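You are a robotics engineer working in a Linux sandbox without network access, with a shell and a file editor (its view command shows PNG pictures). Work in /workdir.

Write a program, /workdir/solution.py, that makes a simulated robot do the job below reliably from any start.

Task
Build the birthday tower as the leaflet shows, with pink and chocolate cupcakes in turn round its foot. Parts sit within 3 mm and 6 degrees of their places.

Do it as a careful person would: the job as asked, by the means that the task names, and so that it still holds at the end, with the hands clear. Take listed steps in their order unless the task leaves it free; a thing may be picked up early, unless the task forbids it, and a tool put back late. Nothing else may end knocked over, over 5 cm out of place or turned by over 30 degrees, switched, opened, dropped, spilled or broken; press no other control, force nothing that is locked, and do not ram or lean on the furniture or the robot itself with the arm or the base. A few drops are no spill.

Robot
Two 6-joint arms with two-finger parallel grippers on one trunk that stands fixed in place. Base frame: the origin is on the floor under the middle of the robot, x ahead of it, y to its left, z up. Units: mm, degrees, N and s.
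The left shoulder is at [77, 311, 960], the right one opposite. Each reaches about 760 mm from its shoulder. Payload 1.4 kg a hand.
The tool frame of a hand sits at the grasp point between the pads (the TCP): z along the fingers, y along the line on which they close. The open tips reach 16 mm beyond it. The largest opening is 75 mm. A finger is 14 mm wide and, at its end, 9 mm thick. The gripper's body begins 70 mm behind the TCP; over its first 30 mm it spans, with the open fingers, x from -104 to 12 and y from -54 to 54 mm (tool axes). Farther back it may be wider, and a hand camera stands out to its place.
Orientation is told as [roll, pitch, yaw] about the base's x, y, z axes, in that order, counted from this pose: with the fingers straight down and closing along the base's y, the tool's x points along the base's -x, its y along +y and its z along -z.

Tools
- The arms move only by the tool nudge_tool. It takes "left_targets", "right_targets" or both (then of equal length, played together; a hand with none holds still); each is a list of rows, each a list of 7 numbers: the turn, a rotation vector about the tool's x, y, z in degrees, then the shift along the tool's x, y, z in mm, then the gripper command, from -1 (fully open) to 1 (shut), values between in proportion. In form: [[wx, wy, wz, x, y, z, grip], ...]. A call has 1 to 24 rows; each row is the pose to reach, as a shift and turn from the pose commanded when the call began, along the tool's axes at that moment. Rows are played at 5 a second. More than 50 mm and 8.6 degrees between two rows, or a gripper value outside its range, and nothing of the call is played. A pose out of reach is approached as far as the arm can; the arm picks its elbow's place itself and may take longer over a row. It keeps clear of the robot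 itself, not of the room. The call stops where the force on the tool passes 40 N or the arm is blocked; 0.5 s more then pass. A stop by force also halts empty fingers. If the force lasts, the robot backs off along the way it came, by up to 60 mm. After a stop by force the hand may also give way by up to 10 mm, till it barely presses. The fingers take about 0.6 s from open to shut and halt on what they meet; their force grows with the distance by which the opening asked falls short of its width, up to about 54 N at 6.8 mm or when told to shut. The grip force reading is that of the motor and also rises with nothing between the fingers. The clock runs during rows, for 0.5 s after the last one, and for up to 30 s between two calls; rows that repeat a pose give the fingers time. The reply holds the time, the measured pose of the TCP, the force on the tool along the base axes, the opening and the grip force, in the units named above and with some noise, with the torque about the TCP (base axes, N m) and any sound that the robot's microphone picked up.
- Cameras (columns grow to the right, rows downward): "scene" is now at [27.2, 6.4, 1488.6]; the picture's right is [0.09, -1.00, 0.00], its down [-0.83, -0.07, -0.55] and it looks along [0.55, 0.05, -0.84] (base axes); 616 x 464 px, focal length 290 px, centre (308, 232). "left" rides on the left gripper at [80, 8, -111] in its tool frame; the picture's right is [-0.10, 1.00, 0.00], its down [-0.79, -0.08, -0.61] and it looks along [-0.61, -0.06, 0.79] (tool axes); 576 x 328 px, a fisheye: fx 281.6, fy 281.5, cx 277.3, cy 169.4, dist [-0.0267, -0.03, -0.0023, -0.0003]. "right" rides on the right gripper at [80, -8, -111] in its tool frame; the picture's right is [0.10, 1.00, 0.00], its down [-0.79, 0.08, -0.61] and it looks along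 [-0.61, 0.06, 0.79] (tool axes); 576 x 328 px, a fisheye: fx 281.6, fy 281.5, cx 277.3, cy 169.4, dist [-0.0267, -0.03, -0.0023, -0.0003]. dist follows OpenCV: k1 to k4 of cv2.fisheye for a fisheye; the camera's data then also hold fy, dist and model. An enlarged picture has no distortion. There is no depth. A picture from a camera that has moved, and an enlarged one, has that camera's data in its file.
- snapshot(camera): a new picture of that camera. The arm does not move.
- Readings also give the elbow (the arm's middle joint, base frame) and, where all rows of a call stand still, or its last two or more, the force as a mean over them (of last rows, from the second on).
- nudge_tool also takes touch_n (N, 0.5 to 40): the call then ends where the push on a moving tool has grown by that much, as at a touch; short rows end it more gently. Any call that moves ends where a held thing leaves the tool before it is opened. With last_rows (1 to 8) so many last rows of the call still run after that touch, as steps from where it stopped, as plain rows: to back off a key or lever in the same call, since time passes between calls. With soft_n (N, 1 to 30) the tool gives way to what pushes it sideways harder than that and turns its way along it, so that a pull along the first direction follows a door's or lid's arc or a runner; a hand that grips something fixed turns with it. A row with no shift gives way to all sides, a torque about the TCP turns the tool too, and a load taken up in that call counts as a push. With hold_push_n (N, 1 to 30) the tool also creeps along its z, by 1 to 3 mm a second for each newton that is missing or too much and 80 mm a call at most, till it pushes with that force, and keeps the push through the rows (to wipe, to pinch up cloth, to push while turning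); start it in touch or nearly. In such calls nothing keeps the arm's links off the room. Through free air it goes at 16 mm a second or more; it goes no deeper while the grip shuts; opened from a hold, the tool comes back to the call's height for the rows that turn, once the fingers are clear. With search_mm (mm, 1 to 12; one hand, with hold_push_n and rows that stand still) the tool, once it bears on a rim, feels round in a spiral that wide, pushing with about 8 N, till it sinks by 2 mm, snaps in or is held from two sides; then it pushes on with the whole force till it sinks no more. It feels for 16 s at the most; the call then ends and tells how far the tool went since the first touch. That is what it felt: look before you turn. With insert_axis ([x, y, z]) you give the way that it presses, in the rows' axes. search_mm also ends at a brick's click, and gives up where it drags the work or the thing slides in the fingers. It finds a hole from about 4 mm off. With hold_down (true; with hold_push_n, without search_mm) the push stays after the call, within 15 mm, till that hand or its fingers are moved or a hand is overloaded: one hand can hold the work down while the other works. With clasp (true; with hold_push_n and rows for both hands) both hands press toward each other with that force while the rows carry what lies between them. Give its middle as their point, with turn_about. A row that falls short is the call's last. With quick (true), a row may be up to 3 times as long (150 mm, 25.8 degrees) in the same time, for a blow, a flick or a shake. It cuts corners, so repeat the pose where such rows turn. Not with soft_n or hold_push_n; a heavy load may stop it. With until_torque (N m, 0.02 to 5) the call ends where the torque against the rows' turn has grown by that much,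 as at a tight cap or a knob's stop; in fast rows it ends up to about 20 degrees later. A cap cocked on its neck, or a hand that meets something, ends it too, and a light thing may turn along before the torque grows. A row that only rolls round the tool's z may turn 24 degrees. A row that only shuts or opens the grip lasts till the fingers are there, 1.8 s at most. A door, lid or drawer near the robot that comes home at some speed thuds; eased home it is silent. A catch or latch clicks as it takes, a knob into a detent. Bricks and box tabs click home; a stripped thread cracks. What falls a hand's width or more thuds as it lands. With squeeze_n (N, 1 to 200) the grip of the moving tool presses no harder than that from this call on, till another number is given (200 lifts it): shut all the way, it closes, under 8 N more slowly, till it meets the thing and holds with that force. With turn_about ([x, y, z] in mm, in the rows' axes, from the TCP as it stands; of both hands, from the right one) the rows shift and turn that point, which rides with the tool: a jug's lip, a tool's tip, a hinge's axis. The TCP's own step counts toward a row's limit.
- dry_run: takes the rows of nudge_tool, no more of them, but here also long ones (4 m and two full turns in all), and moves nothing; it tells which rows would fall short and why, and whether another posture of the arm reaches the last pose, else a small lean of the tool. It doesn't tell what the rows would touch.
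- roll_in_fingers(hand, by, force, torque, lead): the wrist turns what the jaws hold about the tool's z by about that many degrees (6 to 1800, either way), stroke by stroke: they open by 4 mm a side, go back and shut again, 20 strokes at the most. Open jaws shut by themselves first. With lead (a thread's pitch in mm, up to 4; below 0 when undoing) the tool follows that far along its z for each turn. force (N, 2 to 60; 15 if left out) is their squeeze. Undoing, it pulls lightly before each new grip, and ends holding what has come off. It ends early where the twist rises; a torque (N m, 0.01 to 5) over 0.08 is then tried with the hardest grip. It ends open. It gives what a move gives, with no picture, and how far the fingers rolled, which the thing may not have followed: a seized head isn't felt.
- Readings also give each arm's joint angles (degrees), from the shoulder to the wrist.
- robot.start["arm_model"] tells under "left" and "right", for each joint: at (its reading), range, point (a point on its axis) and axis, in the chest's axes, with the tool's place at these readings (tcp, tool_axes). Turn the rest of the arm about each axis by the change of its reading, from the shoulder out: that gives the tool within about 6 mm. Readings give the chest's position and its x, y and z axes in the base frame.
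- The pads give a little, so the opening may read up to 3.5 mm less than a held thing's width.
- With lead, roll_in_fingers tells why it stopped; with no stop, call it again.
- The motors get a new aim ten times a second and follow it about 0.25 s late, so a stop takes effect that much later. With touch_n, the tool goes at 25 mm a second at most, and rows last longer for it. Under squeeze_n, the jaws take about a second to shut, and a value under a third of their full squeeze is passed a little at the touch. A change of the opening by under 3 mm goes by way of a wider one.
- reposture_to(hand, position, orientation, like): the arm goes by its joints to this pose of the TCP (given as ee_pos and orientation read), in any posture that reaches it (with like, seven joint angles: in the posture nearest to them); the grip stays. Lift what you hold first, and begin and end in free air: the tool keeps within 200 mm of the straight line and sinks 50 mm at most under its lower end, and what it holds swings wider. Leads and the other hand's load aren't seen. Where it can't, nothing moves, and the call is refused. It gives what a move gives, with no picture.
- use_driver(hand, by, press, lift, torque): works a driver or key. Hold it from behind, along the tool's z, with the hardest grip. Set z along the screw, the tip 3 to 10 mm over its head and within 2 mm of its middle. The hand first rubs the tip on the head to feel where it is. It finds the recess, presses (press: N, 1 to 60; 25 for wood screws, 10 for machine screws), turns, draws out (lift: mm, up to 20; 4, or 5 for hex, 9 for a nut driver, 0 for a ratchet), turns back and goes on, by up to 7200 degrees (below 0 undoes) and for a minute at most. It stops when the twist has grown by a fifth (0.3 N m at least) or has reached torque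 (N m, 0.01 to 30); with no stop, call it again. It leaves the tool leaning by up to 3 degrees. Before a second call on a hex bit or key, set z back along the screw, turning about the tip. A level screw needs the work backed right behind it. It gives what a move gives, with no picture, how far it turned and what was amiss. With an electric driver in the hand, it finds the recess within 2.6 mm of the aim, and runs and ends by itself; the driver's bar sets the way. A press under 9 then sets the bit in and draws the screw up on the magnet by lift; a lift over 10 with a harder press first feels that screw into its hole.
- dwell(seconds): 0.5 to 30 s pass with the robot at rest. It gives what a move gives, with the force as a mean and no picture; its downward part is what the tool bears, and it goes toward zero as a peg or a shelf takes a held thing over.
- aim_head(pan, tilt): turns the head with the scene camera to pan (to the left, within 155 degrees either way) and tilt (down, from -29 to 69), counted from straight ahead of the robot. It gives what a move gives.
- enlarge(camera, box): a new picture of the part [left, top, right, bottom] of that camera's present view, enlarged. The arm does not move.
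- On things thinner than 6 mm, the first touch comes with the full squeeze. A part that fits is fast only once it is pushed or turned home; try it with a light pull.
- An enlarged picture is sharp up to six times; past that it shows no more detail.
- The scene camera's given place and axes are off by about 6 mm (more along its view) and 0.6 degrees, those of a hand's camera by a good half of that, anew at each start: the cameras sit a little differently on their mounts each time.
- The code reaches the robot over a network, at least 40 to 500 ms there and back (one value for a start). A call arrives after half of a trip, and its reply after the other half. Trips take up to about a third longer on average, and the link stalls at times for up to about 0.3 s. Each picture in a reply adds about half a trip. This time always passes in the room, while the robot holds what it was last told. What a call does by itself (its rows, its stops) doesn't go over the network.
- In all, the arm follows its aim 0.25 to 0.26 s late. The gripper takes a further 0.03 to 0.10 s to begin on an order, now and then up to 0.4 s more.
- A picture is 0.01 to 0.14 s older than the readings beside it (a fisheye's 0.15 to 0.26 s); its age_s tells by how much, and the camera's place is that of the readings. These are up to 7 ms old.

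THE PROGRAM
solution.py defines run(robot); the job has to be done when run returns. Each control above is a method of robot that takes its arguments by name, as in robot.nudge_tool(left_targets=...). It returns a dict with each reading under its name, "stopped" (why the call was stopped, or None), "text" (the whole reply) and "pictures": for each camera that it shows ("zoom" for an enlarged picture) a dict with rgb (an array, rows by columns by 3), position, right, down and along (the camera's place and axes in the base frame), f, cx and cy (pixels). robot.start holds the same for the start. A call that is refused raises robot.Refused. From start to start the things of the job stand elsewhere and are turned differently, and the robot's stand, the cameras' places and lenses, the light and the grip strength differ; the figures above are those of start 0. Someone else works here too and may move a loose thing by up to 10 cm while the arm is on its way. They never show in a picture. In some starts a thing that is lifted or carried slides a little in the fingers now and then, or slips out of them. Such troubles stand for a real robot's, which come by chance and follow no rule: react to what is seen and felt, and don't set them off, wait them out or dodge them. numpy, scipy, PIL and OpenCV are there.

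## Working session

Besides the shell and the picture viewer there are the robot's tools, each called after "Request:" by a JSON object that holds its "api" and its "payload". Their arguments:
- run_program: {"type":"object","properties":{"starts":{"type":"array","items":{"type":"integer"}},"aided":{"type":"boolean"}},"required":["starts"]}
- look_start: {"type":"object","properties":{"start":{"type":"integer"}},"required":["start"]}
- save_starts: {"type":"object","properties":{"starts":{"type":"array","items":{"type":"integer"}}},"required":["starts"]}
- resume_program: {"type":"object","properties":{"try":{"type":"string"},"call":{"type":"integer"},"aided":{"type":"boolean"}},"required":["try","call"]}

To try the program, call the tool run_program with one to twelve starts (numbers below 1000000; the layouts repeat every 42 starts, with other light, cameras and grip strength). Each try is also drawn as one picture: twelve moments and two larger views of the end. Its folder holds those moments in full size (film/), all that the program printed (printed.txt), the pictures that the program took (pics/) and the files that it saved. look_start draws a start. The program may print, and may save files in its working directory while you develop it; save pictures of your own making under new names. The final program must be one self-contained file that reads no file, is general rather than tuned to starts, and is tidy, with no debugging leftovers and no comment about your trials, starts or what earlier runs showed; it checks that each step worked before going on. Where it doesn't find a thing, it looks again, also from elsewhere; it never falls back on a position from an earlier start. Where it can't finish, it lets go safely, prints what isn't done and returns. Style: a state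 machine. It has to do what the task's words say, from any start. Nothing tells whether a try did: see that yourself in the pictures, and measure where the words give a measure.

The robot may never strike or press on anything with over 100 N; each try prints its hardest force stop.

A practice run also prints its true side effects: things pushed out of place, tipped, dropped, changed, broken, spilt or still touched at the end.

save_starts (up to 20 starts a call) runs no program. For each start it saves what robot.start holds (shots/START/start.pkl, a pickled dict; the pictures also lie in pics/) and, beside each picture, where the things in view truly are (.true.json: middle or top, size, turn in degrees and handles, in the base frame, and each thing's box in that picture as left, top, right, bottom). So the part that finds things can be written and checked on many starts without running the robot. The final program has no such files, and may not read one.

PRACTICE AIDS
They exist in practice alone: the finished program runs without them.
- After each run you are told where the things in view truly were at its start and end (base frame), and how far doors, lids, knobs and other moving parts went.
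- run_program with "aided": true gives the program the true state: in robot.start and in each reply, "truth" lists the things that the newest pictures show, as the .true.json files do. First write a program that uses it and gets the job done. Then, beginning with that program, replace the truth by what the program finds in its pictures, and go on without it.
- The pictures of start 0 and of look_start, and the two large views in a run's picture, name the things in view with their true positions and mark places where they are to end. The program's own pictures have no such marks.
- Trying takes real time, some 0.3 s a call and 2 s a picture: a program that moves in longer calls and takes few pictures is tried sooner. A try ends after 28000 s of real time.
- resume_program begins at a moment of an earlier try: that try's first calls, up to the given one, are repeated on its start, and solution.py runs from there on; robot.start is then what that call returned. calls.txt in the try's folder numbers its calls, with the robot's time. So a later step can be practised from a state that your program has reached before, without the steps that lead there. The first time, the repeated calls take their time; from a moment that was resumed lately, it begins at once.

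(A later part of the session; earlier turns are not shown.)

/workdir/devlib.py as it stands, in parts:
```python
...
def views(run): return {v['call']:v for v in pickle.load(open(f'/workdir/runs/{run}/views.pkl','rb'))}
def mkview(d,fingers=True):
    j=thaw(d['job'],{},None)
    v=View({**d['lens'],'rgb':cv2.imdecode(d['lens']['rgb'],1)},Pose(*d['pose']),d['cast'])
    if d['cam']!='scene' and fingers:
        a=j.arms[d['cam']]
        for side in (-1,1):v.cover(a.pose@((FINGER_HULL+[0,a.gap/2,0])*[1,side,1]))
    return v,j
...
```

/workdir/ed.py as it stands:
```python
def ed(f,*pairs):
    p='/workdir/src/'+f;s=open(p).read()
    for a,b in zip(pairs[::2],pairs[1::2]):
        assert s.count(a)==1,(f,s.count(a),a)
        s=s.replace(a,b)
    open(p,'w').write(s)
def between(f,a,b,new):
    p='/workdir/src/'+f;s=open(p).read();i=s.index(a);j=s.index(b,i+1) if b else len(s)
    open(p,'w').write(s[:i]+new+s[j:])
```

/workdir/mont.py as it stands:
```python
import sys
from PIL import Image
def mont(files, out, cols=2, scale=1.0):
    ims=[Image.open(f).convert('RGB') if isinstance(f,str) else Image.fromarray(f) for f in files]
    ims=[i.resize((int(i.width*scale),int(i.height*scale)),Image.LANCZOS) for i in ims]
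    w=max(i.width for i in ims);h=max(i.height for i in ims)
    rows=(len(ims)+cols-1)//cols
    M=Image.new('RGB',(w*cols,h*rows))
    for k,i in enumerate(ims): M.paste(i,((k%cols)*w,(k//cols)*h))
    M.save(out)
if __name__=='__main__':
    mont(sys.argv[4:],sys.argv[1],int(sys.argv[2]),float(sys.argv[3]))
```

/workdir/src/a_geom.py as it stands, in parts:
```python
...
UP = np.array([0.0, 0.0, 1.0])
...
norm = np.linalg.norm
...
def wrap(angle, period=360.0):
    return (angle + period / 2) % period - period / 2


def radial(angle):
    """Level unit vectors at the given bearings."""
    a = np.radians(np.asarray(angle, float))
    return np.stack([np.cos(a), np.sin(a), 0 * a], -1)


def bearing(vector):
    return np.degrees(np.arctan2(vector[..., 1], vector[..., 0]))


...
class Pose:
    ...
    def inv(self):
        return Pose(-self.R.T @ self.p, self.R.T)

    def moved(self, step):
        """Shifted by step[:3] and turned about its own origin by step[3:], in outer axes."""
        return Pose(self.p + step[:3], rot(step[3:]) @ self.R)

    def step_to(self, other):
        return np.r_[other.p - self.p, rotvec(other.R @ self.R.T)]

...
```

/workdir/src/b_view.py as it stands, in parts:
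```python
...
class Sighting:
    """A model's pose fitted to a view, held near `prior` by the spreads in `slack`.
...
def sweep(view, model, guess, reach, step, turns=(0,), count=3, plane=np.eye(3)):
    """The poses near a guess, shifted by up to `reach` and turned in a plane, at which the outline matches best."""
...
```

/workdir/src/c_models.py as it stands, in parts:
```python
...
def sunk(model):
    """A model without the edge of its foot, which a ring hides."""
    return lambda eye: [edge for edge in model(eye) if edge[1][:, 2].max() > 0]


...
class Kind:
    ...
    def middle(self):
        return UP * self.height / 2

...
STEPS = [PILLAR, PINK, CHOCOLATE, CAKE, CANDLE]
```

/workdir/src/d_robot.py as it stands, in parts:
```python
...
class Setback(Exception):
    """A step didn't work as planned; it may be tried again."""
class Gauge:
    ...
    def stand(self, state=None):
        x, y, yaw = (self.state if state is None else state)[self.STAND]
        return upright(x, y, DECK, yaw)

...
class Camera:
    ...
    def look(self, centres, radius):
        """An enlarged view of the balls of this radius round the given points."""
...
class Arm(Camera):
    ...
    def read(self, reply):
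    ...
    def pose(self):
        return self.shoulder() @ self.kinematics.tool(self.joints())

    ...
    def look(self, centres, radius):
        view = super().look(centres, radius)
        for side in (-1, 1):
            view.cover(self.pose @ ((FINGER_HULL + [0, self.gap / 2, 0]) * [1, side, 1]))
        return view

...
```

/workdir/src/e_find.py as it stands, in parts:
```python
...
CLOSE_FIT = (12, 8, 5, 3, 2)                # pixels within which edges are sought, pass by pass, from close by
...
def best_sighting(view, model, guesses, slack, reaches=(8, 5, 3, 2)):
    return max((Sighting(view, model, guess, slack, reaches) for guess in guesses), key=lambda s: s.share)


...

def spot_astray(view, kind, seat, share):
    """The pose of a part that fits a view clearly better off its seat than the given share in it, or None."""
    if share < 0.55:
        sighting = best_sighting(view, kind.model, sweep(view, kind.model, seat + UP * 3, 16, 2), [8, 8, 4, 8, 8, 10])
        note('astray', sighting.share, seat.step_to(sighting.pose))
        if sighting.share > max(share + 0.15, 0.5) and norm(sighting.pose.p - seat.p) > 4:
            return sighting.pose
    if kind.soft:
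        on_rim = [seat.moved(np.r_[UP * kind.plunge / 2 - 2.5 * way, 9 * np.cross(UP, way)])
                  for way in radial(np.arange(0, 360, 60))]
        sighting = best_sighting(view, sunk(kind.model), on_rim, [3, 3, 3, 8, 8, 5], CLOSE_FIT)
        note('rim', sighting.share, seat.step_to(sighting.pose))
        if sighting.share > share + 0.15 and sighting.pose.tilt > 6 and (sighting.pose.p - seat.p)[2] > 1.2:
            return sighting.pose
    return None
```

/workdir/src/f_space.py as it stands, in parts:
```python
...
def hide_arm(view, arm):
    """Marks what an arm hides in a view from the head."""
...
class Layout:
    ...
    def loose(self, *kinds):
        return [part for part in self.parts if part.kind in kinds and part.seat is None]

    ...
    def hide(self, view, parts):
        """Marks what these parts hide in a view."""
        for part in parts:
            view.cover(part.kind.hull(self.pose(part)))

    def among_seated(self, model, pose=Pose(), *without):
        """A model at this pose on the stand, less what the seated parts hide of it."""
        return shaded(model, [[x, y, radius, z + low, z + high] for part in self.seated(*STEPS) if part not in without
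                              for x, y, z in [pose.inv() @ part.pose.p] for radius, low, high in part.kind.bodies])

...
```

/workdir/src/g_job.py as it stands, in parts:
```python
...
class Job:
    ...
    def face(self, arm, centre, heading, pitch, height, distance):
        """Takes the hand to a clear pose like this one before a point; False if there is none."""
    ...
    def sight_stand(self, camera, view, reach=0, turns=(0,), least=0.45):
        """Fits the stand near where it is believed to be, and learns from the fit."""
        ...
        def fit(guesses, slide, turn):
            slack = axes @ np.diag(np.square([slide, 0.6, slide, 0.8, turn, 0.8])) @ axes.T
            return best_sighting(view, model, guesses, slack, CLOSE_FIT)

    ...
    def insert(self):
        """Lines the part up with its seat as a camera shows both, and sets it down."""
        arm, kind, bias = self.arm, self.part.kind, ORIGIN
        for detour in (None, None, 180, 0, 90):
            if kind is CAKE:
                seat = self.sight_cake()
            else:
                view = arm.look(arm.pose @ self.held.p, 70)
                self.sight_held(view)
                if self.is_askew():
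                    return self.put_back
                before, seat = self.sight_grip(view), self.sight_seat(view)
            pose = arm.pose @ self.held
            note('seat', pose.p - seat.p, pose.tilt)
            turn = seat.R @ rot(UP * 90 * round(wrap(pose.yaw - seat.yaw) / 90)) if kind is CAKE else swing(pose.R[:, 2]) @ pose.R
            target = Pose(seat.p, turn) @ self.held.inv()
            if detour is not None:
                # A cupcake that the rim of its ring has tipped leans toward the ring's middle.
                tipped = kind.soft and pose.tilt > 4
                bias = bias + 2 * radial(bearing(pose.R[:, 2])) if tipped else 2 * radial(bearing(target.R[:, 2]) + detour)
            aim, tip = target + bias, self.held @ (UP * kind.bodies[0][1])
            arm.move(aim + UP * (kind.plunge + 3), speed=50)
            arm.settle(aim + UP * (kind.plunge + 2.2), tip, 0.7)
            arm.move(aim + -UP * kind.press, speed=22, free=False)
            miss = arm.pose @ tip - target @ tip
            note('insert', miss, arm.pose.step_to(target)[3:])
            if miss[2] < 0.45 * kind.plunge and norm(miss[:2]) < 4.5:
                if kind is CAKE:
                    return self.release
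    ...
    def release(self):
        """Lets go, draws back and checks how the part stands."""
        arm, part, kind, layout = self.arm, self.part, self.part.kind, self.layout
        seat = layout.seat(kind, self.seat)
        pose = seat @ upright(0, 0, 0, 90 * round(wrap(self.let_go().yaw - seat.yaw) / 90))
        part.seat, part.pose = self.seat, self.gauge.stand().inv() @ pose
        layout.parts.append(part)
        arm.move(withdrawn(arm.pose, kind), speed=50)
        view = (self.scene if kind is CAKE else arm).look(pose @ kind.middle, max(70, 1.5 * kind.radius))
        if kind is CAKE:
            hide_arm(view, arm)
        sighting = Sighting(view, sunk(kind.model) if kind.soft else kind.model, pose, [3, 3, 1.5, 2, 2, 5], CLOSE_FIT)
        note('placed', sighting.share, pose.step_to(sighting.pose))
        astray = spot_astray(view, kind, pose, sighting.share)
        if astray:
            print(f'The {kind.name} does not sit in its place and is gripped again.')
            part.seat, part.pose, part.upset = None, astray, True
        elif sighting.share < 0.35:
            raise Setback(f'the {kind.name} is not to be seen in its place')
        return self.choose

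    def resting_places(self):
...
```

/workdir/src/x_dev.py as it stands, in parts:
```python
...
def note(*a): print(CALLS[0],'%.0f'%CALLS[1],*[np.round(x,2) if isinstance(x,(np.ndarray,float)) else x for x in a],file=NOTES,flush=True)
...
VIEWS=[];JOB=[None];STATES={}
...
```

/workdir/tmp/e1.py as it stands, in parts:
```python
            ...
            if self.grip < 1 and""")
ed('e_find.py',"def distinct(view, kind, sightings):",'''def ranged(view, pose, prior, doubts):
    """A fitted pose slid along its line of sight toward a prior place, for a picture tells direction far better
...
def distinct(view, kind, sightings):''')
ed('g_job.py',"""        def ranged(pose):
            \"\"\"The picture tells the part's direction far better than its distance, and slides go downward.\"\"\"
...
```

```bash
cd /workdir; cat > tmp/r1.py <<'EOF'
import sys;sys.path.insert(0,'/workdir')
from devlib import *
PER={65:{247,290,451},66:{179,424,467,507},67:{167,281,369,418},68:{401,275}}
def cases():
    for s in PER:
        V=views(f'067_start{s}')
        for l in open(f'/workdir/runs/067_start{s}/notes.txt'):
            if ' VIEWS ' in l:
                w=l.split();a,b,c,d=map(int,w[5:9])
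                yield s,w[3],a in PER[s],{n:V[x] for n,x in zip('abcd',(a,b,c,d)) if x}
def prep(d):
    v,j=mkview(d);p=j.part;kind=p.kind
    model=j.layout.among_seated(stand_model);slack=[30,30,30,6,6,10]
    if d['cam']=='scene':hide_arm(v,j.arm)
    j.layout.hide(v,j.layout.loose(*STEPS))
    s=Sighting(v,model,j.gauge.stand(),slack,(10,7,5));s=Sighting(v,model,s.pose,slack)
    # express view in stand frame
    off=(s.pose@p.pose).p-j.layout.pose(p).p
    v,j=mkview(d)
    if d['cam']=='scene':hide_arm(v,j.arm)
    v.pose=j.gauge.stand()@s.pose.inv()@v.pose
    return v,j,j.layout.pose(p),kind,s.share,off
if __name__=='__main__':
  for s,k,per,D in cases():
    out=[]
    for n,d in D.items():
        v,j,seat,kind,ss,off=prep(d);m=sunk(kind.model)
        a=Sighting(v,m,seat,[.6,.6,.3,.5,.5,5],CLOSE_FIT)
        gs=[seat.moved(np.r_[UP*2.6+4.5*w,-8.5*np.cross(UP,w)]) for w in radial(np.arange(0,360,45))]
        f=best_sighting(v,m,gs,[1.2,1.2,.5,2,2,5],CLOSE_FIT)
        out.append('%s %.2f|%.2f %+.2f'%(n,a.share,f.share,f.share-a.share))
    print(s,k,D['a']['call'],'PER' if per else '   ',' '.join(out))
EOF
export OMP_NUM_THREADS=1; time python3 tmp/r1.py
```

```text
65 p 161     a 0.90|0.79 -0.11 b 0.85|0.69 -0.16 c 0.85|0.76 -0.10 d 0.58|0.87 +0.29
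65 p 195     a 0.71|0.74 +0.03 b 0.87|0.84 -0.03 c 0.74|0.74 +0.00 d 0.00|0.00 +0.00
65 p 247 PER a 0.34|0.87 +0.53 b 0.68|0.89 +0.21 d 0.00|0.00 +0.00
65 p 290 PER a 0.35|0.82 +0.47 b 0.31|0.85 +0.55 c 0.27|0.84 +0.56 d 0.14|0.89 +0.74
65 c 349     a 0.85|0.80 -0.04 b 0.65|0.74 +0.09 d 0.76|0.95 +0.19
65 c 387     a 0.72|0.93 +0.22 b 0.74|0.87 +0.13 d 0.68|0.90 +0.22
65 c 427     a 0.87|0.83 -0.04 b 0.72|0.63 -0.09 d 0.79|0.93 +0.14
65 c 451 PER a 0.48|0.83 +0.35 b 0.80|0.83 +0.02 c 0.50|0.61 +0.11 d 0.64|1.00 +0.36
66 p 179 PER a 0.40|0.85 +0.45 b 0.23|0.79 +0.56 c 0.42|0.81 +0.39 d 0.00|0.00 +0.00
66 p 206     a 0.82|0.68 -0.15 b 0.84|0.77 -0.06 c 0.84|0.74 -0.10 d 0.94|0.87 -0.06
66 p 266     a 0.89|0.79 -0.10 b 0.66|0.69 +0.03 c 0.85|0.77 -0.08 d 0.00|0.00 +0.00
66 p 318     a 0.85|0.74 -0.11 b 0.84|0.79 -0.05 c 0.87|0.85 -0.02 d 0.87|0.89 +0.02
66 c 373     a 1.00|0.87 -0.13 b 0.83|0.74 -0.09 c 0.85|0.80 -0.04 d 0.94|0.95 +0.00
66 c 424 PER a 0.57|0.76 +0.20 b 0.54|0.76 +0.22 c 0.46|0.67 +0.22 d 0.65|0.64 -0.01
66 c 467 PER a 0.74|0.83 +0.09 b 0.52|0.80 +0.28 c 0.67|0.74 +0.07 d 0.41|0.90 +0.49
66 c 507 PER a 0.61|0.74 +0.13 b 0.50|0.78 +0.28 c 0.61|0.67 +0.07 d 0.65|0.96 +0.30
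67 p 167 PER a 0.42|0.92 +0.50 b 0.37|0.74 +0.37 d 0.84|0.85 +0.02
67 p 203     a 0.73|0.79 +0.06 b 0.89|0.77 -0.11 d 0.00|0.00 +0.00
67 p 229     a 0.85|0.81 -0.05 b 0.94|0.82 -0.11 d 0.69|0.65 -0.05
67 p 281 PER a 0.50|0.79 +0.29 b 0.42|0.89 +0.47 c 0.45|0.85 +0.40 d 0.63|0.94 +0.31
67 c 327     a 0.93|0.85 -0.09 b 0.96|0.83 -0.13 c 0.70|0.57 -0.13 d 1.00|1.00 +0.00
67 c 369 PER a 0.52|0.78 +0.26 b 0.41|0.83 +0.41 c 0.65|0.76 +0.11 d 0.19|0.80 +0.61
67 c 418 PER a 0.72|0.83 +0.11 b 0.50|0.76 +0.26 c 0.78|0.80 +0.02 d 0.22|0.94 +0.72
67 c 444     a 0.83|0.74 -0.09 b 0.57|0.72 +0.15 d 0.48|0.90 +0.42
68 p 158     a 0.85|0.81 -0.05 b 0.90|0.77 -0.13 d 0.00|0.00 +0.00
68 p 182     a 0.82|0.74 -0.08 b 0.79|0.79 +0.00 c 0.77|0.76 -0.02 d 0.48|0.73 +0.24
68 p 235     a 0.84|0.68 -0.16 b 0.87|0.84 -0.03 c 0.79|0.71 -0.08 d 0.87|0.85 -0.02
68 p 275 PER a 0.34|0.92 +0.58 b 0.31|0.81 +0.50 c 0.34|0.90 +0.56 d 0.00|0.00 +0.00
68 c 322     a 0.93|0.91 -0.02 b 0.83|0.70 -0.13 c 1.00|0.83 -0.17 d 0.78|0.95 +0.17
68 c 361     a 0.91|0.89 -0.02 b 0.89|0.76 -0.13 c 0.80|0.80 +0.00 d 1.00|1.00 +0.00
68 c 401 PER a 0.72|0.89 +0.17 b 0.57|0.87 +0.30 c 0.70|0.76 +0.07 d 0.24|0.94 +0.71
68 c 425     a 0.91|0.98 +0.07 b 0.65|0.76 +0.11 d 0.61|0.94 +0.33
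real	0m53.587s
user	0m52.631s
sys	0m0.803s
```

```bash
cd /workdir; cat > tmp/r2.py <<'EOF'
import sys;sys.path.insert(0,'/workdir');sys.path.insert(0,'/workdir/tmp')
from r1 import *
def joint(views,model,guess,slack):
    pose=guess;stiff=np.diag(np.asarray(slack,float)**-2)
    for reach in CLOSE_FIT:
        prior,info,ss=guess,stiff,[]
        for v in views:
            s=Sighting(v,model,pose,np.linalg.inv(info),(reach,),prior)
            prior,info=s.pose,info+s.information;ss.append(s)
        pose=prior
    sh=[Sighting(v,model,pose,[1e-3]*6,(2,)).share for v in views]
    return np.mean(sh),pose,sh
for s,k,per,D in cases():
    P=[prep(D[n]) for n in sys.argv[1] if n in D];vs=[p[0] for p in P];seat,kind=P[0][2:4];m=sunk(kind.model)
    a=joint(vs,m,seat,[1,1,.3,.5,.5,5])
    gs=[seat.moved(np.r_[UP*2.6+4.5*w,-8.5*np.cross(UP,w)]) for w in radial(np.arange(0,360,45))]
    f=max((joint(vs,m,g,[1.2,1.2,.5,2,2,5]) for g in gs),key=lambda r:r[0])
    g=max((joint(vs,m,g,[3,3,3,8,8,5]) for g in (a[1],f[1])),key=lambda r:r[0])
    print(s,k,D['a']['call'],'PER' if per else '   ','%.2f %.2f %+.2f'%(a[0],f[0],f[0]-a[0]),'seat',(a[1].p-seat.p).round(1),'rim',(f[1].p-seat.p).round(1),'%.1f'%f[1].tilt,'free %.2f'%g[0],(g[1].p-seat.p).round(1),'%.1f'%g[1].tilt)
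EOF
export OMP_NUM_THREADS=1; time python3 tmp/r2.py ab
```

```text
65 p 161     0.88 0.72 -0.16 seat [0.4 1.5 0.3] rim [4.3 4.  1.6] 5.1 free 0.87 [0.1 1.6 0.5] 0.9
65 p 195     0.83 0.74 -0.09 seat [ 1.5 -0.3  0.4] rim [ 3.7 -3.1  2.1] 5.9 free 0.85 [ 1.9 -0.3  0.8] 0.2
65 p 247 PER 0.55 0.85 +0.31 seat [ 1.9 -0.5  0.1] rim [5.2 1.8 3.4] 9.8 free 0.88 [5.5 2.7 3.9] 11.4
65 p 290 PER 0.35 0.80 +0.45 seat [ 0.1 -1.4  0.4] rim [4.1 3.6 3.3] 10.4 free 0.87 [5.  5.  3.9] 12.6
65 c 349     0.74 0.72 -0.02 seat [ 0.9 -1.2  0.3] rim [ 3.4 -0.9  2. ] 8.2 free 0.85 [ 0.8 -1.3  1.2] 0.7
65 c 387     0.72 0.89 +0.17 seat [ 0.8 -0.5  0.2] rim [ 3.6 -0.4  2.8] 6.7 free 0.90 [ 3.4 -0.3  2.7] 6.4
65 c 427     0.75 0.66 -0.09 seat [-0.7 -0.7  0.4] rim [ 2.6 -0.1  2. ] 10.4 free 0.79 [-1.3 -0.8  1.1] 0.4
65 c 451 PER 0.64 0.76 +0.12 seat [-2.1  0.1  0.2] rim [-4.9  3.3  2.7] 9.4 free 0.84 [-7.1  3.6  2.6] 14.3
66 p 179 PER 0.30 0.73 +0.43 seat [-0.8 -0.   0.1] rim [-4.   4.7  3.8] 12.5 free 0.79 [-4.7  5.8  4.2] 13.2
66 p 206     0.82 0.74 -0.08 seat [ 1.1 -1.2  0.5] rim [ 2.9 -3.4  2.4] 5.9 free 0.83 [ 1.1 -1.3  0.8] 0.2
66 p 266     0.77 0.75 -0.02 seat [0.7 1.3 0.2] rim [-2.4  3.2  1.2] 2.8 free 0.83 [0.3 1.8 0.6] 0.2
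66 p 318     0.85 0.71 -0.14 seat [0.7 1.3 0.3] rim [ 3.4 -3.1  1.9] 7.0 free 0.83 [0.6 1.5 0.5] 0.1
66 c 373     0.72 0.70 -0.02 seat [ 0.4 -0.6  0.2] rim [ 3.  -0.1  2.2] 7.9 free 0.77 [ 1.  -0.1  0.5] 1.4
66 c 424 PER 0.54 0.74 +0.20 seat [ 0.   0.4 -0.2] rim [ 6.5 -0.8  2.9] 7.5 free 0.87 [ 8.9 -4.1  5.5] 15.4
66 c 467 PER 0.55 0.82 +0.26 seat [ 0.3 -1.4  0. ] rim [-6.8 -1.   4.3] 12.5 free 0.91 [-8.1 -1.1  5.2] 13.8
66 c 507 PER 0.57 0.71 +0.14 seat [-1.9 -0.6 -0.3] rim [-5.8 -0.1  3.6] 9.5 free 0.79 [-7.9  0.4  3.8] 14.0
67 p 167 PER 0.41 0.69 +0.28 seat [ 1.5 -1.2  0.1] rim [-5.4 -0.1  3.3] 11.7 free 0.79 [-8.2  0.7  4. ] 13.7
67 p 203     0.81 0.77 -0.04 seat [ 1.5 -0.1  0.2] rim [ 4.8 -1.1  2.2] 6.6 free 0.85 [ 1.9 -0.1  0.4] 0.0
67 p 229     0.91 0.78 -0.13 seat [-0.6  1.   0.4] rim [2.9 2.6 1.8] 7.3 free 0.90 [-1.2  1.1  0.5] 0.7
67 p 281 PER 0.47 0.85 +0.38 seat [-0.4  0.5  0.3] rim [-4.3  2.7  3.5] 10.0 free 0.80 [-4.4  3.   3.6] 10.0
67 c 327     0.97 0.79 -0.17 seat [-0.3  0.9  0.5] rim [-0.3  3.7  1.4] 5.4 free 0.93 [-0.5  1.4  1.1] 0.3
67 c 369 PER 0.63 0.79 +0.16 seat [ 0.3 -2.5 -0. ] rim [ 3.1 -5.5  2.9] 9.0 free 0.95 [ 1.4 -7.7  5.2] 13.3
67 c 418 PER 0.60 0.75 +0.15 seat [-0.3  0.8  0.1] rim [-2.9  4.7  3.3] 7.2 free 0.90 [-3.5  8.5  4.9] 14.6
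67 c 444     0.78 0.71 -0.08 seat [ 0.3 -2.4  0.5] rim [ 2.5 -3.8  2.3] 6.3 free 0.79 [ 0.4 -2.7  1.1] 0.5
68 p 158     0.87 0.73 -0.15 seat [-0.4  0.7  0.4] rim [-4.1 -2.3  1.6] 5.6 free 0.88 [-0.8  0.3  0.7] 0.9
68 p 182     0.80 0.65 -0.15 seat [-1.5 -1.   0.4] rim [-3.9 -3.5  2. ] 6.5 free 0.81 [-1.4 -0.8  0.8] 0.5
68 p 235     0.90 0.74 -0.15 seat [1.4 0.6 0.3] rim [ 0.8 -5.   1.9] 7.3 free 0.89 [1.1 1.  0.3] 0.8
68 p 275 PER 0.34 0.75 +0.41 seat [ 0.6  1.  -0. ] rim [3.4 3.2 3.3] 9.8 free 0.87 [3.3 4.8 3.9] 10.3
68 c 322     0.86 0.83 -0.03 seat [0.6 0.5 0.5] rim [-1.7  3.7  1.4] 5.5 free 0.88 [0.5 1.  1.1] 0.4
68 c 361     0.87 0.82 -0.05 seat [-0.2 -1.   0.5] rim [-3.1  2.9  1.6] 6.7 free 0.88 [-0.2 -0.8  1.2] 0.2
68 c 401 PER 0.63 0.89 +0.26 seat [-1.   0.1  0.1] rim [-1.8  5.9  4. ] 12.3 free 0.89 [-2.3  7.2  4.7] 13.6
68 c 425     0.78 0.78 +0.00 seat [ 0.2 -1.9  0.4] rim [-0.1 -4.   1.6] 5.0 free 0.87 [-0.8 -2.7  0.9] 1.9
real	0m38.297s
user	0m37.741s
sys	0m0.544s
```

```bash
cd /workdir; export OMP_NUM_THREADS=1; (python3 tmp/r2.py a | awk '{print}' | sed -E 's/seat \[[^]]*\] rim \[[^]]*\]//' > tmp/a.txt &  python3 tmp/r2.py ad | sed -E 's/seat \[[^]]*\] rim \[[^]]*\]//' > tmp/b.txt; wait); paste tmp/a.txt <(cut -c13- tmp/b.txt)
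```

```text
65 p 161     0.92 0.79 -0.13  4.7 free 0.92 [-0.5  1.3  0.6] 2.0	 0.77 0.67 -0.10  9.7 free 0.87 [0.  1.8 0.9] 1.4
65 p 195     0.81 0.74 -0.06  6.3 free 0.82 [ 2.4 -0.8  0.2] 0.2	 0.40 0.37 -0.03  6.3 free 0.41 [ 2.4 -0.8  0.2] 0.2
65 p 247 PER 0.48 0.87 +0.39  9.7 free 0.90 [6.8 1.6 3. ] 11.5	 0.24 0.44 +0.19  9.7 free 0.45 [6.8 1.6 3. ] 11.5
65 p 290 PER 0.44 0.79 +0.35  10.5 free 0.87 [4.4 3.8 1.3] 14.1	 0.32 0.48 +0.16  5.9 free 0.45 [ 3.8 -4.1  0.2] 7.6
65 c 349     0.85 0.74 -0.11  7.0 free 0.91 [ 4.1 -1.1 -1.4] 0.7	 0.85 0.80 -0.05  7.8 free 0.87 [ 1.6 -1.2  0.5] 0.7
65 c 387     0.76 0.93 +0.17  7.3 free 0.93 [ 4.6 -0.3  1.6] 6.2	 0.71 0.80 +0.09  7.6 free 0.80 [ 3.  -0.1  3. ] 6.2
65 c 427     0.87 0.78 -0.09  5.1 free 0.87 [ 0.  -0.7  0. ] 0.3	 0.70 0.82 +0.12  5.9 free 0.83 [-1.3 -0.7  1. ] 0.7
65 c 451 PER 0.67 0.80 +0.13  11.0 free 0.96 [-7.  -0.6 -1.2] 14.4	 0.55 0.69 +0.14  9.1 free 0.92 [-7.   3.3  4.4] 12.8
66 p 179 PER 0.42 0.85 +0.44  12.9 free 0.89 [-1.9  1.3  0.6] 15.6	 0.21 0.43 +0.22  12.9 free 0.44 [-1.9  1.3  0.6] 15.6
66 p 206     0.82 0.68 -0.15  5.0 free 0.82 [ 0.9 -1.2  0.9] 0.3	 0.89 0.77 -0.11  4.9 free 0.89 [ 1.1 -1.3  0.6] 0.6
66 p 266     0.85 0.79 -0.06  4.8 free 0.87 [-0.2  2.   0.8] 0.5	 0.43 0.40 -0.03  4.8 free 0.44 [-0.2  2.   0.8] 0.5
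66 p 318     0.82 0.74 -0.08  7.2 free 0.84 [ 3.  -1.1 -1.1] 1.2	 0.82 0.77 -0.06  7.0 free 0.85 [1.2 1.1 1. ] 1.2
66 c 373     0.80 0.85 +0.04  6.4 free 1.00 [ 4.8 -0.1 -2.2] 1.1	 0.74 0.71 -0.03  9.0 free 1.00 [ 2.8 -0.1 -1. ] 1.0
66 c 424 PER 0.59 0.78 +0.20  7.5 free 0.93 [11.1 -4.6  3.6] 15.2	 0.64 0.68 +0.04  7.6 free 0.69 [11.1 -4.6  3.7] 15.3
66 c 467 PER 0.72 0.83 +0.11  12.0 free 0.89 [-6.5 -1.4  4.1] 13.8	 0.71 0.84 +0.13  11.8 free 0.88 [-6.3 -1.4  4.1] 13.6
66 c 507 PER 0.65 0.72 +0.07  10.4 free 0.85 [-4.3 -2.9  2. ] 15.0	 0.64 0.78 +0.14  9.8 free 0.91 [-7.2 -0.3  3.7] 13.9
67 p 167 PER 0.42 0.90 +0.48  12.0 free 0.89 [-5.  -0.4  2.3] 13.4	 0.46 0.87 +0.41  11.9 free 0.91 [-7.6  0.5  4.5] 12.2
67 p 203     0.71 0.76 +0.05  6.5 free 0.85 [ 3.9 -2.6 -3.1] 2.8	 0.35 0.38 +0.02  6.5 free 0.43 [ 3.9 -2.6 -3.1] 2.8
67 p 229     0.87 0.81 -0.06  6.2 free 0.87 [-2.7  1.3  1.2] 3.3	 0.74 0.72 -0.03  8.5 free 0.78 [-0.9  0.9  1.1] 0.3
67 p 281 PER 0.48 0.77 +0.29  10.1 free 0.76 [-0.7  2.   2.9] 10.1	 0.56 0.90 +0.33  10.2 free 0.89 [-3.7  2.5  3.4] 10.2
67 c 327     0.91 0.83 -0.09  6.0 free 0.96 [-0.4  0.8  0.8] 0.5	 0.74 0.75 +0.01  6.5 free 0.98 [-0.5  1.   1.1] 0.3
67 c 369 PER 0.59 0.78 +0.20  9.0 free 0.89 [ 1.7 -8.5  4.3] 12.9	 0.58 0.70 +0.13  9.2 free 0.96 [ 1.5 -7.8  5.1] 13.2
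67 c 418 PER 0.74 0.85 +0.11  11.1 free 0.96 [-2.8  6.7  3.7] 14.1	 0.45 0.71 +0.26  7.2 free 0.85 [-2.4  5.6  4.4] 6.4
67 c 444     0.87 0.74 -0.13  5.8 free 0.85 [ 3.2 -2.  -0.1] 0.6	 0.90 0.66 -0.24  6.4 free 0.81 [ 0.3 -2.8  0.9] 0.7
68 p 158     0.85 0.81 -0.05  4.7 free 0.87 [-0.1  0.5  0.7] 1.0	 0.43 0.40 -0.02  4.7 free 0.44 [-0.1  0.5  0.7] 1.0
68 p 182     0.81 0.74 -0.06  6.9 free 0.85 [-1.4 -0.9  0.6] 0.8	 0.44 0.71 +0.27  8.7 free 0.69 [-1.1 -0.1  1.4] 0.9
68 p 235     0.89 0.68 -0.21  3.7 free 0.90 [ 2.7 -0.5 -0.1] 0.3	 0.84 0.71 -0.13  7.2 free 0.85 [2.2 0.2 0.2] 0.3
68 p 275 PER 0.34 0.92 +0.58  10.1 free 0.94 [3.5 2.9 2.9] 10.3	 0.17 0.46 +0.29  10.1 free 0.47 [3.5 2.9 2.9] 10.3
68 c 322     0.93 0.87 -0.07  6.4 free 0.93 [ 0.6 -0.6  0. ] 0.2	 0.78 0.77 -0.02  6.3 free 0.94 [0.1 1.2 1.1] 1.2
68 c 361     0.89 0.89 +0.00  7.1 free 0.91 [-0.  -1.9  0.4] 0.1	 0.84 0.79 -0.04  7.6 free 0.95 [-0.2 -1.1  1.4] 0.7
68 c 401 PER 0.72 0.89 +0.17  11.9 free 0.91 [-2.1  5.3  3.4] 13.3	 0.52 0.75 +0.23  8.6 free 0.93 [-2.1  6.9  4.5] 13.5
68 c 425     0.91 0.93 +0.02  5.0 free 0.96 [-1.5 -3.4  1.2] 3.3	 0.72 0.80 +0.08  8.1 free 0.94 [-0.5 -2.5  0.6] 2.0
```

```bash
cd /workdir; cat > tmp/r3.py <<'EOF'
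import glob,re,sys
# cupcake insert attempts
import collections
cnt=collections.Counter()
for d in sorted(sum([glob.glob(f'runs/{r}_start*') for r in sys.argv[1:]],[])):
    try:L=open(d+'/notes.txt').read().split('\n')
    except: continue
    kind=None;cur=None
    for l in L:
        w=l.split()
        if len(w)<4:continue
        if w[2]=='plan':kind=w[3];plan=l
        if w[2]=='STATE':
            if cur and kind in('pink','chocolate'):
                n=sum(' insert ' in x for x in cur);cnt[n]+=1
                if n>2:
                    print('==',d,plan[-60:],'->',w[3])
                    for x in cur:
                        if any(k in x for k in(' seat ',' insert ',' grip ',' in hand ')):print('   ',x[:130])
            cur=[] if w[3]=='insert' else None
        elif cur is not None:cur.append(l)
print(cnt)
EOF
python3 tmp/r3.py 063 064 065 066 | head -120
```

```text
== runs/065_start62 28 plan chocolate cupcake [672.37 151.19 744.  ] 0 7.31 45.0 -> recover
    444 761 in hand [-0.47 -0.16  2.34  1.85  0.74 -0.04]
    444 761 seat [-2.68  2.95 16.8 ] 2.41
    448 767 insert [ 2.09 -0.97  3.  ] [ 0.36  0.45 -0.05]
    450 768 in hand [0.7  0.16 1.39 0.75 0.79 0.05]
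    450 768 seat [ 1.85 -0.83 19.11] 0.55
    454 774 insert [ 1.55 -1.11  2.75] [0.29 0.38 0.08]
    456 776 in hand [0.03 0.05 0.63 7.76 3.83 0.17]
    456 776 seat [ 1.65  0.98 19.34] 7.99
    460 782 insert [ 3.51 -4.19  3.8 ] [0.59 0.94 0.25]
    462 783 in hand [-0.18  0.01  0.06 -0.89  0.02 -0.04]
    462 783 seat [ 5.15 -4.41 18.06] 2.25
    465 788 insert [ 2.61 -2.78  3.01] [0.3  0.48 0.1 ]
    467 789 in hand [-0.06  0.03  0.04 -0.57  0.16 -0.02]
    467 789 seat [ 4.4  -4.54 18.11] 0.96
    472 796 insert [ 3.03 -2.56  3.61] [0.46 0.53 0.22]
Counter({1: 125, 2: 5, 0: 1, 5: 1})
```

```bash
cd /workdir; mkdir -p old/067; cp src/[a-k]_*.py old/067/; cat > tmp/e80.py <<'EOF'
import sys;sys.path.insert(0,'/workdir')
from ed import *
between('e_find.py','def spot_astray(',None,'''def spot_astray(view, kind, seat, share):
    """The pose of a part that fits a view clearly better off its seat than the given share in it, or None."""
    if share >= 0.55:
        return None
    sighting = best_sighting(view, kind.model, sweep(view, kind.model, seat + UP * 3, 16, 2), [8, 8, 4, 8, 8, 10])
    note('astray', sighting.share, seat.step_to(sighting.pose))
    return sighting.pose if sighting.share > max(share + 0.15, 0.5) and norm(sighting.pose.p - seat.p) > 4 else None


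def fit_together(views, model, guess, slack):
    """The mean share and the pose of a model fitted to several views at once."""
    pose = guess
    for reach in CLOSE_FIT:
        prior, stiffness = guess, np.diag(np.asarray(slack, float) ** -2)
        for view in views:
            sighting = Sighting(view, model, pose, np.linalg.inv(stiffness), (reach,), prior)
            prior, stiffness = sighting.pose, stiffness + sighting.information
        pose = prior
    return np.mean([Sighting(view, model, pose, [1e-3] * 6, CLOSE_FIT[-1:]).share for view in views]), pose


def spot_in_ring(views, kind, seat):
    """The share and the pose of a cupcake that either stands in its ring or leans on the ring's rim."""
    model = sunk(kind.model)
    perches = [seat.moved(np.r_[UP * 3 + 5 * way, 10 * np.cross(way, UP)]) for way in radial(np.arange(0, 360, 45))]
    guesses = [fit_together(views, model, seat, [1, 1, 0.3, 0.5, 0.5, 5]),
               max((fit_together(views, model, perch, [1.2, 1.2, 0.5, 2, 2, 5]) for perch in perches), key=lambda fit: fit[0])]
    return max((fit_together(views, model, pose, [3, 3, 3, 8, 8, 5]) for _, pose in guesses), key=lambda fit: fit[0])
''')
ed('g_job.py','''        sighting = Sighting(view, sunk(kind.model) if kind.soft else kind.model, pose, [3, 3, 1.5, 2, 2, 5], CLOSE_FIT)
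        note('placed', sighting.share, pose.step_to(sighting.pose))
        astray = spot_astray(view, kind, pose, sighting.share)
        if astray:
            print(f'The {kind.name} does not sit in its place and is gripped again.')
            part.seat, part.pose, part.upset = None, astray, True
        elif sighting.share < 0.35:
            raise Setback(f'the {kind.name} is not to be seen in its place')
        return self.choose
''','''        share = Sighting(view, sunk(kind.model) if kind.soft else kind.model, pose, [3, 3, 1.5, 2, 2, 5], CLOSE_FIT).share
        note('placed', share)
        astray = spot_astray(view, kind, pose, share)
        if kind.soft:
            ring_share, seen = self.sight_in_ring(view)
            note('ring', ring_share, layout.pose(part).step_to(seen), seen.tilt)
            if ring_share > 0.6:
                share, astray = ring_share, seen if seen.tilt > 4.5 else None
        if astray:
            print(f'The {kind.name} does not sit in its place and is gripped again.')
            part.seat, part.pose, part.upset = None, astray, True
        elif share < 0.35:
            raise Setback(f'the {kind.name} is not to be seen in its place')
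        return self.choose

    def sight_in_ring(self, view):
        """Adds a view from the side to this one of a cupcake just set down; returns its share and pose in both."""
        arm, part, seat = self.arm, self.part, self.layout.pose(self.part)
        heading = bearing(arm.pose.R[:, 2])
        heading -= np.copysign(55, wrap(heading - bearing(seat.p - arm.base)))
        views, stands = [view], [self.sight_stand(arm, view)]
        if self.face(arm, seat.p, heading, 35, 830, 60):
            views.append(arm.look(seat @ part.kind.middle, 70))
            stands.append(self.sight_stand(arm, views[-1]))
        for view, stand in zip(views, stands):
            view.pose = self.gauge.stand() @ stand.inv() @ view.pose
        return spot_in_ring(views, part.kind, self.layout.pose(part))
''',
'''        for detour in (None, None, 180, 0, 90):''','''        for attempt, detour in enumerate((None, None, 180, 0, 90)):''',
'''            if detour is not None:
                # A cupcake that the rim of its ring has tipped leans toward the ring's middle.
                tipped = kind.soft and pose.tilt > 4
                bias = bias + 2 * radial(bearing(pose.R[:, 2])) if tipped else 2 * radial(bearing(target.R[:, 2]) + detour)
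''','''            if attempt and kind.soft and pose.tilt > 4:
                # A cupcake that the rim of its ring has tipped leans toward the ring's middle.
                bias = bias + 3 * radial(bearing(pose.R[:, 2]))
            elif detour is not None:
                bias = (4 if kind.soft else 2) * radial(bearing(target.R[:, 2]) + detour)
''')
EOF
python3 tmp/e80.py; cat src/f_space.py
```

```text
# ---------------------------------------------------------------- room to move

# The hand as balls (x, y, z, radius) in the tool's frame; a finger's y is counted from its pad.
FINGER_BALLS = np.array([[x, r, z, r] for x, z, r in [
    (4.5, 13.5, 3), (-1, 13.5, 3), (4, 6, 3.7), (-6, 6, 3.5), (3, -2, 4.3), (-6, -2, 4.3), (-16, -2, 3.5),
    (1, -12, 6), (-12, -12, 6), (-25, -14, 5), (-1, -24, 8.5), (-18, -26, 8.5), (-36, -28, 7), (-5, -40, 12.5),
    (-30, -42, 12.5), (-55, -48, 12.5), (-5, -56, 12.5), (-30, -56, 12.5), (-78, -50, 12.5), (-26, -14, 3),
    (-36, -24, 3), (-46, -34, 4), (-57, -38, 4), (-68, -39, 4), (-79, -40, 4)]])
BODY_BALLS = np.array([[x, y, -74, 12] for x in (-92, -69, -46, -23, 0) for y in (-28, 0, 28)] + [
    [-44, 0, -104, 29], [-44, 0, -132, 29], [-44, 0, -166, 33], [-88, 0, -98, 18],
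    [88, 0, -122, 23], [58, 0, -120, 12], [30, 0, -120, 12]], float)


def hand_balls(gaps):
    """The hand with its fingers at one opening or at several."""
    finger = np.concatenate([FINGER_BALLS + [0, gap / 2, 0, 0] for gap in np.atleast_1d(gaps)])
    return np.r_[finger, finger * [1, -1, 1, 1], BODY_BALLS]


def block(centre, radius, bottom, top, half=(0, 0), yaw=0.0):
    """An upright obstacle: a rectangle of the given half sides, widened all round by `radius`."""
    return [*centre[:2], *radial(yaw)[:2], *half, radius, bottom, top]


ROBOT_BODY = [block([-40, 0], 0, 0, 858, (200, 700)), block([60, 300], 62, 0, 1040), block([60, -300], 62, 0, 1040)]
FAR = 45.0      # distances beyond this don't matter


def clearance(balls, blocks):
    """The least distance from each set of balls to any block."""
    X, Y, Z, size = balls.reshape(-1, 4).T.copy()
    least, bottoms = np.full(len(X), FAR), Z - size - FAR
    for x, y, c, s, length, width, radius, bottom, top in blocks:
        near = np.flatnonzero((bottoms < top) & (abs(Y - y) < size + (FAR + length + width + radius)))
        dx, dy, z = X[near] - x, Y[near] - y, Z[near]
        aside = np.hypot(np.maximum(abs(c * dx + s * dy) - length, 0),
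                         np.maximum(abs(c * dy - s * dx) - width, 0)) - radius
        above = np.maximum(z - top, bottom - z)
        apart = np.hypot(np.maximum(aside, 0), np.maximum(above, 0)) + np.minimum(np.maximum(aside, above), 0)
        least[near] = np.minimum(least[near], apart - size[near])
    return least.reshape(balls.shape[:-1]).min(-1)


def assess(arm, p, R, balls, blocks):
    """For arrays of tool poses: the millimetres to the nearest obstacle and the degrees to a limit."""
    joints, room = arm.solve(p, R)
    centres = np.concatenate([p[..., None, :] + balls[:, :3] @ R.swapaxes(-1, -2),
                              arm.kinematics.wrist_points(joints, p, R)], -2)
    radii = np.broadcast_to(np.r_[balls[:, 3], 38, 40][:, None], (*centres.shape[:-1], 1))
    balls = np.concatenate([centres, radii], -1)
    return np.minimum(clearance(balls, blocks), clearance(balls[..., :-2, :], ROBOT_BODY)), room


def merit(arm, stations, gaps, blocks):
    """How comfortable the worst pose in each row of stations is; below zero it won't do."""
    p, R = np.array([[s.p for s in row] for row in stations]), np.array([[s.R for s in row] for row in stations])
    worth = arm.solve(p, R)[1].min(1) - 3
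    reached = worth > 0
    clear = assess(arm, p[reached], R[reached], hand_balls(gaps), blocks)[0].min(1)
    worth[reached] = np.minimum(worth[reached], clear - 2)
    return np.minimum(worth, 8)


def hiddenness(eyes, points, blocks):
    """For each eye, the share of the points that something hides from it."""
    lines = points[:, None] + (eyes[:, None, None] - points[:, None]) * np.linspace(0.1, 0.8, 12)[:, None]
    return (clearance(np.concatenate([lines, np.full((*lines.shape[:-1], 1), 5.0)], -1), blocks) < 0).mean(1)


def forearm_gap(arm, tool, eye, point):
    """How near the forearm comes to a line of sight with the tool at this pose."""
    offsets = np.linspace(*arm.kinematics.chain(arm.kinematics.joints(tool))[1][2:4], 8) - eye
    return norm(np.cross(offsets, point - eye), axis=1).min() / norm(point - eye)


def hide_arm(view, arm):
    """Marks what an arm hides in a view from the head."""
    corners, points = np.array(list(product((-0.85, 0.85), repeat=3))), arm.kinematics.chain(arm.joints())[1]
    for link in (points[2:4], points[3:]):
        view.cover(np.concatenate([point + 45 * corners for point in link]))
    for *centre, radius in hand_balls(arm.gap):
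        view.cover(arm.pose @ (centre + radius * corners))


def route(arm, goal, balls, blocks):
    """The shortest clear way to a pose, by way of up to two raised or drawn-in poses, and its margin."""
    start = arm.pose
    ends = np.array([start.p, goal.p])
    slack = assess(arm, ends, np.array([start.R, goal.R]), balls, blocks)[0] - 1.5
    least_room = min(3, arm.solve(start.p, start.R)[1] - 1)

    @cache
    def is_clear(first, second, margin):
        p, R = between(first, second, np.linspace(0, 1, int(norm(second.p - first.p) / 12) + 6))
        needed = np.minimum((slack + max(margin - 8, 0) / 48 * norm(p[:, None] - ends, axis=2)).min(1), margin)
        joints, room = arm.solve(p, R)
        return (room.min() > least_room and abs(np.diff(joints, axis=0)).max() < 45
                and (assess(arm, p, R, balls, blocks)[0] > needed).all())

    def vias(pose):
        inward = radial(bearing(arm.base - pose.p))
        return [pose + (UP * rise + inward * pull) for rise in (0, 30, 60, 100, 150, 200) for pull in (0, 50, 110)]

    def length(way):
        return sum(norm(b.p - a.p) for a, b in zip(way, way[1:]))

    def by_joints(way):
        joints = np.linspace(*(arm.solve(pose.p, pose.R)[0] for pose in way[1:3]), 6)[1:-1]
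        return [*way[:2], *(arm.shoulder() @ arm.kinematics.tool(q) for q in joints), *way[2:]]

    ways = sorted(([start, a, b, goal] for a, b in product(vias(start), vias(goal))), key=length)
    for margin, shape in ((20, list), (10, list), (10, by_joints), (4, list), (4, by_joints), (1.5, list)):
        for way in ways:
            if is_clear(*way[:2], margin) and is_clear(*way[2:], margin):
                way = shape(way)
                if all(is_clear(*leg, margin) for leg in zip(way[1:-2], way[2:])):
                    return way[1:], margin
    arm.shunned.append(goal)
    raise Setback(f'the {arm.name} arm finds no clear way')


# ---------------------------------------------------------------- what stands on the table

@dataclass(eq=False)
class Part:
    kind: Kind
    pose: Pose              # in the base frame while it is loose, in the stand's once it is seated
    seat: int = None
    upset: bool = False     # it has come down somewhere by accident

    @property
    def fallen(self):
        return self.pose.tilt > 45

    def balls(self, held):
        """Balls that fill it, in the frame of the tool that holds it."""
        balls = []
        for radius, bottom, top in self.kind.bodies:
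            size = min(radius, max((top - bottom) / 2, 4))
            ring = (radius - size) * radial(np.arange(0, 360, 360 if radius == size else 20))
            for height in np.linspace(bottom + size, top - size, int((top - bottom) / size / 2) + 1):
                balls += [[*point, size] for point in held @ (ring + UP * height)]
        return np.array(balls)

    def blocks(self, pose):
        if pose.tilt > 15:
            return [block([x, y], size, z - size, z + size) for x, y, z, size in self.balls(pose)]
        return [block(pose @ (UP * (low + high) / 2), radius, pose.p[2] + low, pose.p[2] + high)
                for radius, low, high in self.kind.bodies]


class Layout:
    """The parts, the stand and the things round them, as last seen."""

    def __init__(self, gauge):
        self.gauge, self.parts, self.fixtures, self.front = gauge, [], {}, None
        self.spots = []         # where the cupcakes stood at first
        self.misses = []        # where a part was not found, had no room for a grip, or lay on its side

    def loose(self, *kinds):
        return [part for part in self.parts if part.kind in kinds and part.seat is None]

    def seated(self, *kinds):
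        return [part for part in self.parts if part.kind in kinds and part.seat is not None]

    def vacant(self, kind):
        return sorted(set(range(len(kind.seats))) - {part.seat for part in self.seated(kind)})

    def strays(self, *kinds):
        """The loose parts that are on the stand."""
        return [part for part in self.loose(*kinds) if norm((part.pose.p - self.gauge.stand().p)[:2]) < STAND_RADIUS]

    def pose(self, part):
        return part.pose if part.seat is None else self.gauge.stand() @ part.pose

    def seat(self, kind, index):
        support = self.pose(self.seated(CAKE)[0]) if kind is CANDLE else self.gauge.stand()
        return support @ Pose(kind.seats[index])

    def surroundings(self, *without):
        """All that is in the way apart from the stand and what is seated on it."""
        return [block(ORIGIN, 2000, 0, TABLE), *(entry for entries in self.fixtures.values() for entry in entries),
                *(entry for part in self.loose(*STEPS) if part not in without for entry in part.blocks(part.pose))]

    def blocks(self, *without):
        stand = self.gauge.stand()
        return [*self.surroundings(*without), block(stand.p, STAND_RADIUS, TABLE, DECK),
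                *(block(peg, 4.3, DECK, DECK + PEG_HEIGHT) for peg in stand @ PEGS[self.vacant(PILLAR)]),
                *(entry for part in self.seated(*STEPS) for entry in part.blocks(self.pose(part)))]

    def airspace(self):
        """The blocks to keep clear of on the way: a cupcake may have been moved to anywhere on its tray."""
        tray = [[*entry[:-1], PINK.rest + PINK.height] for entry in self.fixtures['tray']]
        return self.blocks() + tray * bool(self.loose(PINK, CHOCOLATE))

    def floor(self):
        """Points all over the surfaces on which a part may come down."""
        places, stand = WORKSPACE + UP * TABLE, block(self.gauge.stand().p, STAND_RADIUS, TABLE, DECK)
        balls = np.c_[places + UP * 2, np.ones(len(places))][:, None]
        for top in (self.fixtures['tray'][0], self.fixtures['rack'][0], stand):
            places[clearance(balls, [top]) < 0, 2] = top[-1]
        places = places[clearance(balls, self.fixtures['leaflet']) > 0]
        return np.concatenate([places, *(self.pose(cake) @ (grid(48, 4) + UP * 63) for cake in self.seated(CAKE))])

    def is_new(self, point):
        """Whether a part seen at this point is neither a known one nor one that could not be taken up."""
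        known = [entry for part in self.parts for entry in part.blocks(self.pose(part))]
        return clearance(np.r_[point, 1][None], known) > 0 and sum(norm(point - miss) < 25 for miss in self.misses) < 3

    def hide(self, view, parts):
        """Marks what these parts hide in a view."""
        for part in parts:
            view.cover(part.kind.hull(self.pose(part)))

    def among_seated(self, model, pose=Pose(), *without):
        """A model at this pose on the stand, less what the seated parts hide of it."""
        return shaded(model, [[x, y, radius, z + low, z + high] for part in self.seated(*STEPS) if part not in without
                              for x, y, z in [pose.inv() @ part.pose.p] for radius, low, high in part.kind.bodies])

    def is_gone(self, view, part):
        """Whether a view shows the seat of a seated part, but not the part."""
        pose, bare = self.pose(part), sunk(part.kind.model) if part.kind.soft else part.kind.model
        model, eye = self.among_seated(bare, part.pose, part), pose.inv() @ view.pose.p
        whole, shown = (sum(len(edge[1]) for edge in edges(eye)) for edges in (bare, model))
        if shown < 0.5 * whole:
            return False
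        sighting = Sighting(view, model, pose, [2.5, 2.5, 1, 1, 1, 3], (8, 6, 4, 3, 2))
        note('seated', part.kind.name, sighting.share, pose.step_to(sighting.pose))
        return sighting.share < 0.35

    def note_fixtures(self, view, room):
        """Places the rack, the tray and the riser under their parts, and marks what else is near."""
        pillars, candles, (cake,), cupcakes = (np.array([part.pose.p for part in self.loose(*kinds)])
                                               for kinds in ([PILLAR], [CANDLE], [CAKE], [PINK, CHOCOLATE]))
        rack = upright(*(pillars.mean(0) + candles.mean(0)) / 2, bearing(pillars.mean(0) - candles.mean(0)))
        tray = upright(*cupcakes.mean(0), bearing(np.linalg.svd(cupcakes - cupcakes.mean(0))[2][0]))
        stand, light = self.gauge.stand(), view.tints['light']
        self.front, self.spots = min(candles[:, 0].min(), cupcakes[:, 0].min()) - 25, cupcakes
        view.cover(rack @ np.array(list(product((-48, 48), (-103, 103), (-22, 0)))))
        view.cover(tray @ np.array(list(product((-180, 180), (-105, 105), [0]))))
        view.cover(stand @ (STAND_RADIUS * radial(np.arange(0, 360, 15))))
        view.cover(CAKE.hull(upright(*cake[:2], TABLE)))
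        self.hide(view, self.parts)
        view.covered = cv2.dilate(view.covered, np.ones((27, 27)))
        # To the right of the cake stand other people's things: they are tinted or dark.
        cells = grid(360, 14) + [*cake[:2], TABLE + 5]
        cells = cells[(cells[:, 1] < cake[1] - 90) & (cells[:, 0] > self.front + 25)]
        pixels = view.project(cells)
        shade, tint = (sample(cv2.blur(image, (5, 5)), pixels) for image in (
            light, np.hypot(view.tints['blue'], 1.5 * view.tints['rosy'])))
        clutter = cells[view.shows(pixels) & ((tint > 0.11) | (shade < np.median(shade) - 0.8))]
        # Behind the stand, the first sharp edges are those of the leaflet's foot.
        lanes = np.array(list(product(range(-300, 301, 10), range(110, 400, 4))))[:, ::-1].reshape(61, -1, 2)
        lanes = np.dstack([lanes + stand.p[:2], np.full(lanes.shape[:2], TABLE)])
        pixels = view.project(lanes)
        sharp = view.shows(pixels) & (sample(cv2.blur(abs(light - cv2.blur(light, (9, 9))), (7, 7)), pixels) > 0.03)
        depths = median_filter(np.where(sharp, lanes[..., 0], np.inf).min(1), 5)
        # The higher table on the left has a blue cloth near its corner.
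        cells = grid(400, 10) + [800, 650, COUNTER]
        cloth = cells[(cells[:, 1] > cupcakes[:, 1].max() + 70) & (colour_share(room, 'blue', cells, grid(40, 10)) > 0.55)]
        corners = cloth[cloth.sum(1).argsort()[:1]] - [70, 100, 0]
        self.fixtures = {
            'rack': [block(rack.p, 0, TABLE, DECK, (45, 100), rack.yaw)]
                    + [block(peg, 4.5, DECK, DECK + PEG_HEIGHT) for peg in pillars],
            'tray': [block(tray.p, 0, TABLE, TABLE + 4.5, (162, 90), tray.yaw)],
            'riser': [block(cake, 36, TABLE, RISER), block(cake, 50, TABLE, TABLE + 4)],
            'leaflet': [block([x + 40, y], 0, TABLE, 1000, (40, 20))
                        for x, y in zip(depths[::3], lanes[::3, 0, 1]) if x < 900],
            'counter': [block(corner + 300, 0, 0, COUNTER, (300, 300)) for corner in corners],
            'clutter': [block(cell, 10, TABLE, TABLE + 160) for cell in clutter]}

    def berth(self):
        """Where the stand is best within reach of both arms, on the table and clear of the rest."""
        here = self.gauge.stand().p * [1, 1, 0]
        places = here + grid(160, 10)
        places = places[places[:, 0] >= min(self.front + 110, here[0])]
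        others = self.fixtures['rack'] + self.fixtures['tray'] + self.fixtures['riser'] + [
            block(part.pose.p, part.kind.radius, 0, 0) for part in self.loose(*STEPS)]
        way = here + (places - here)[:, None] * np.linspace(0, 1, 6)[:, None]
        balls = np.concatenate([way, np.full((*way.shape[:2], 1), STAND_RADIUS)], -1)
        clear = clearance(balls[:, :, None], [[*entry[:7], -1, 1] for entry in others])
        cost = norm(places - [440, 0, 0], axis=1) + 4 * np.maximum(28 - clear[:, -1], 0)
        cost += 1000 * (clear.min(1) < min(clear[0, 0] - 2, 15))
        return places[cost.argmin()] + UP * DECK
```

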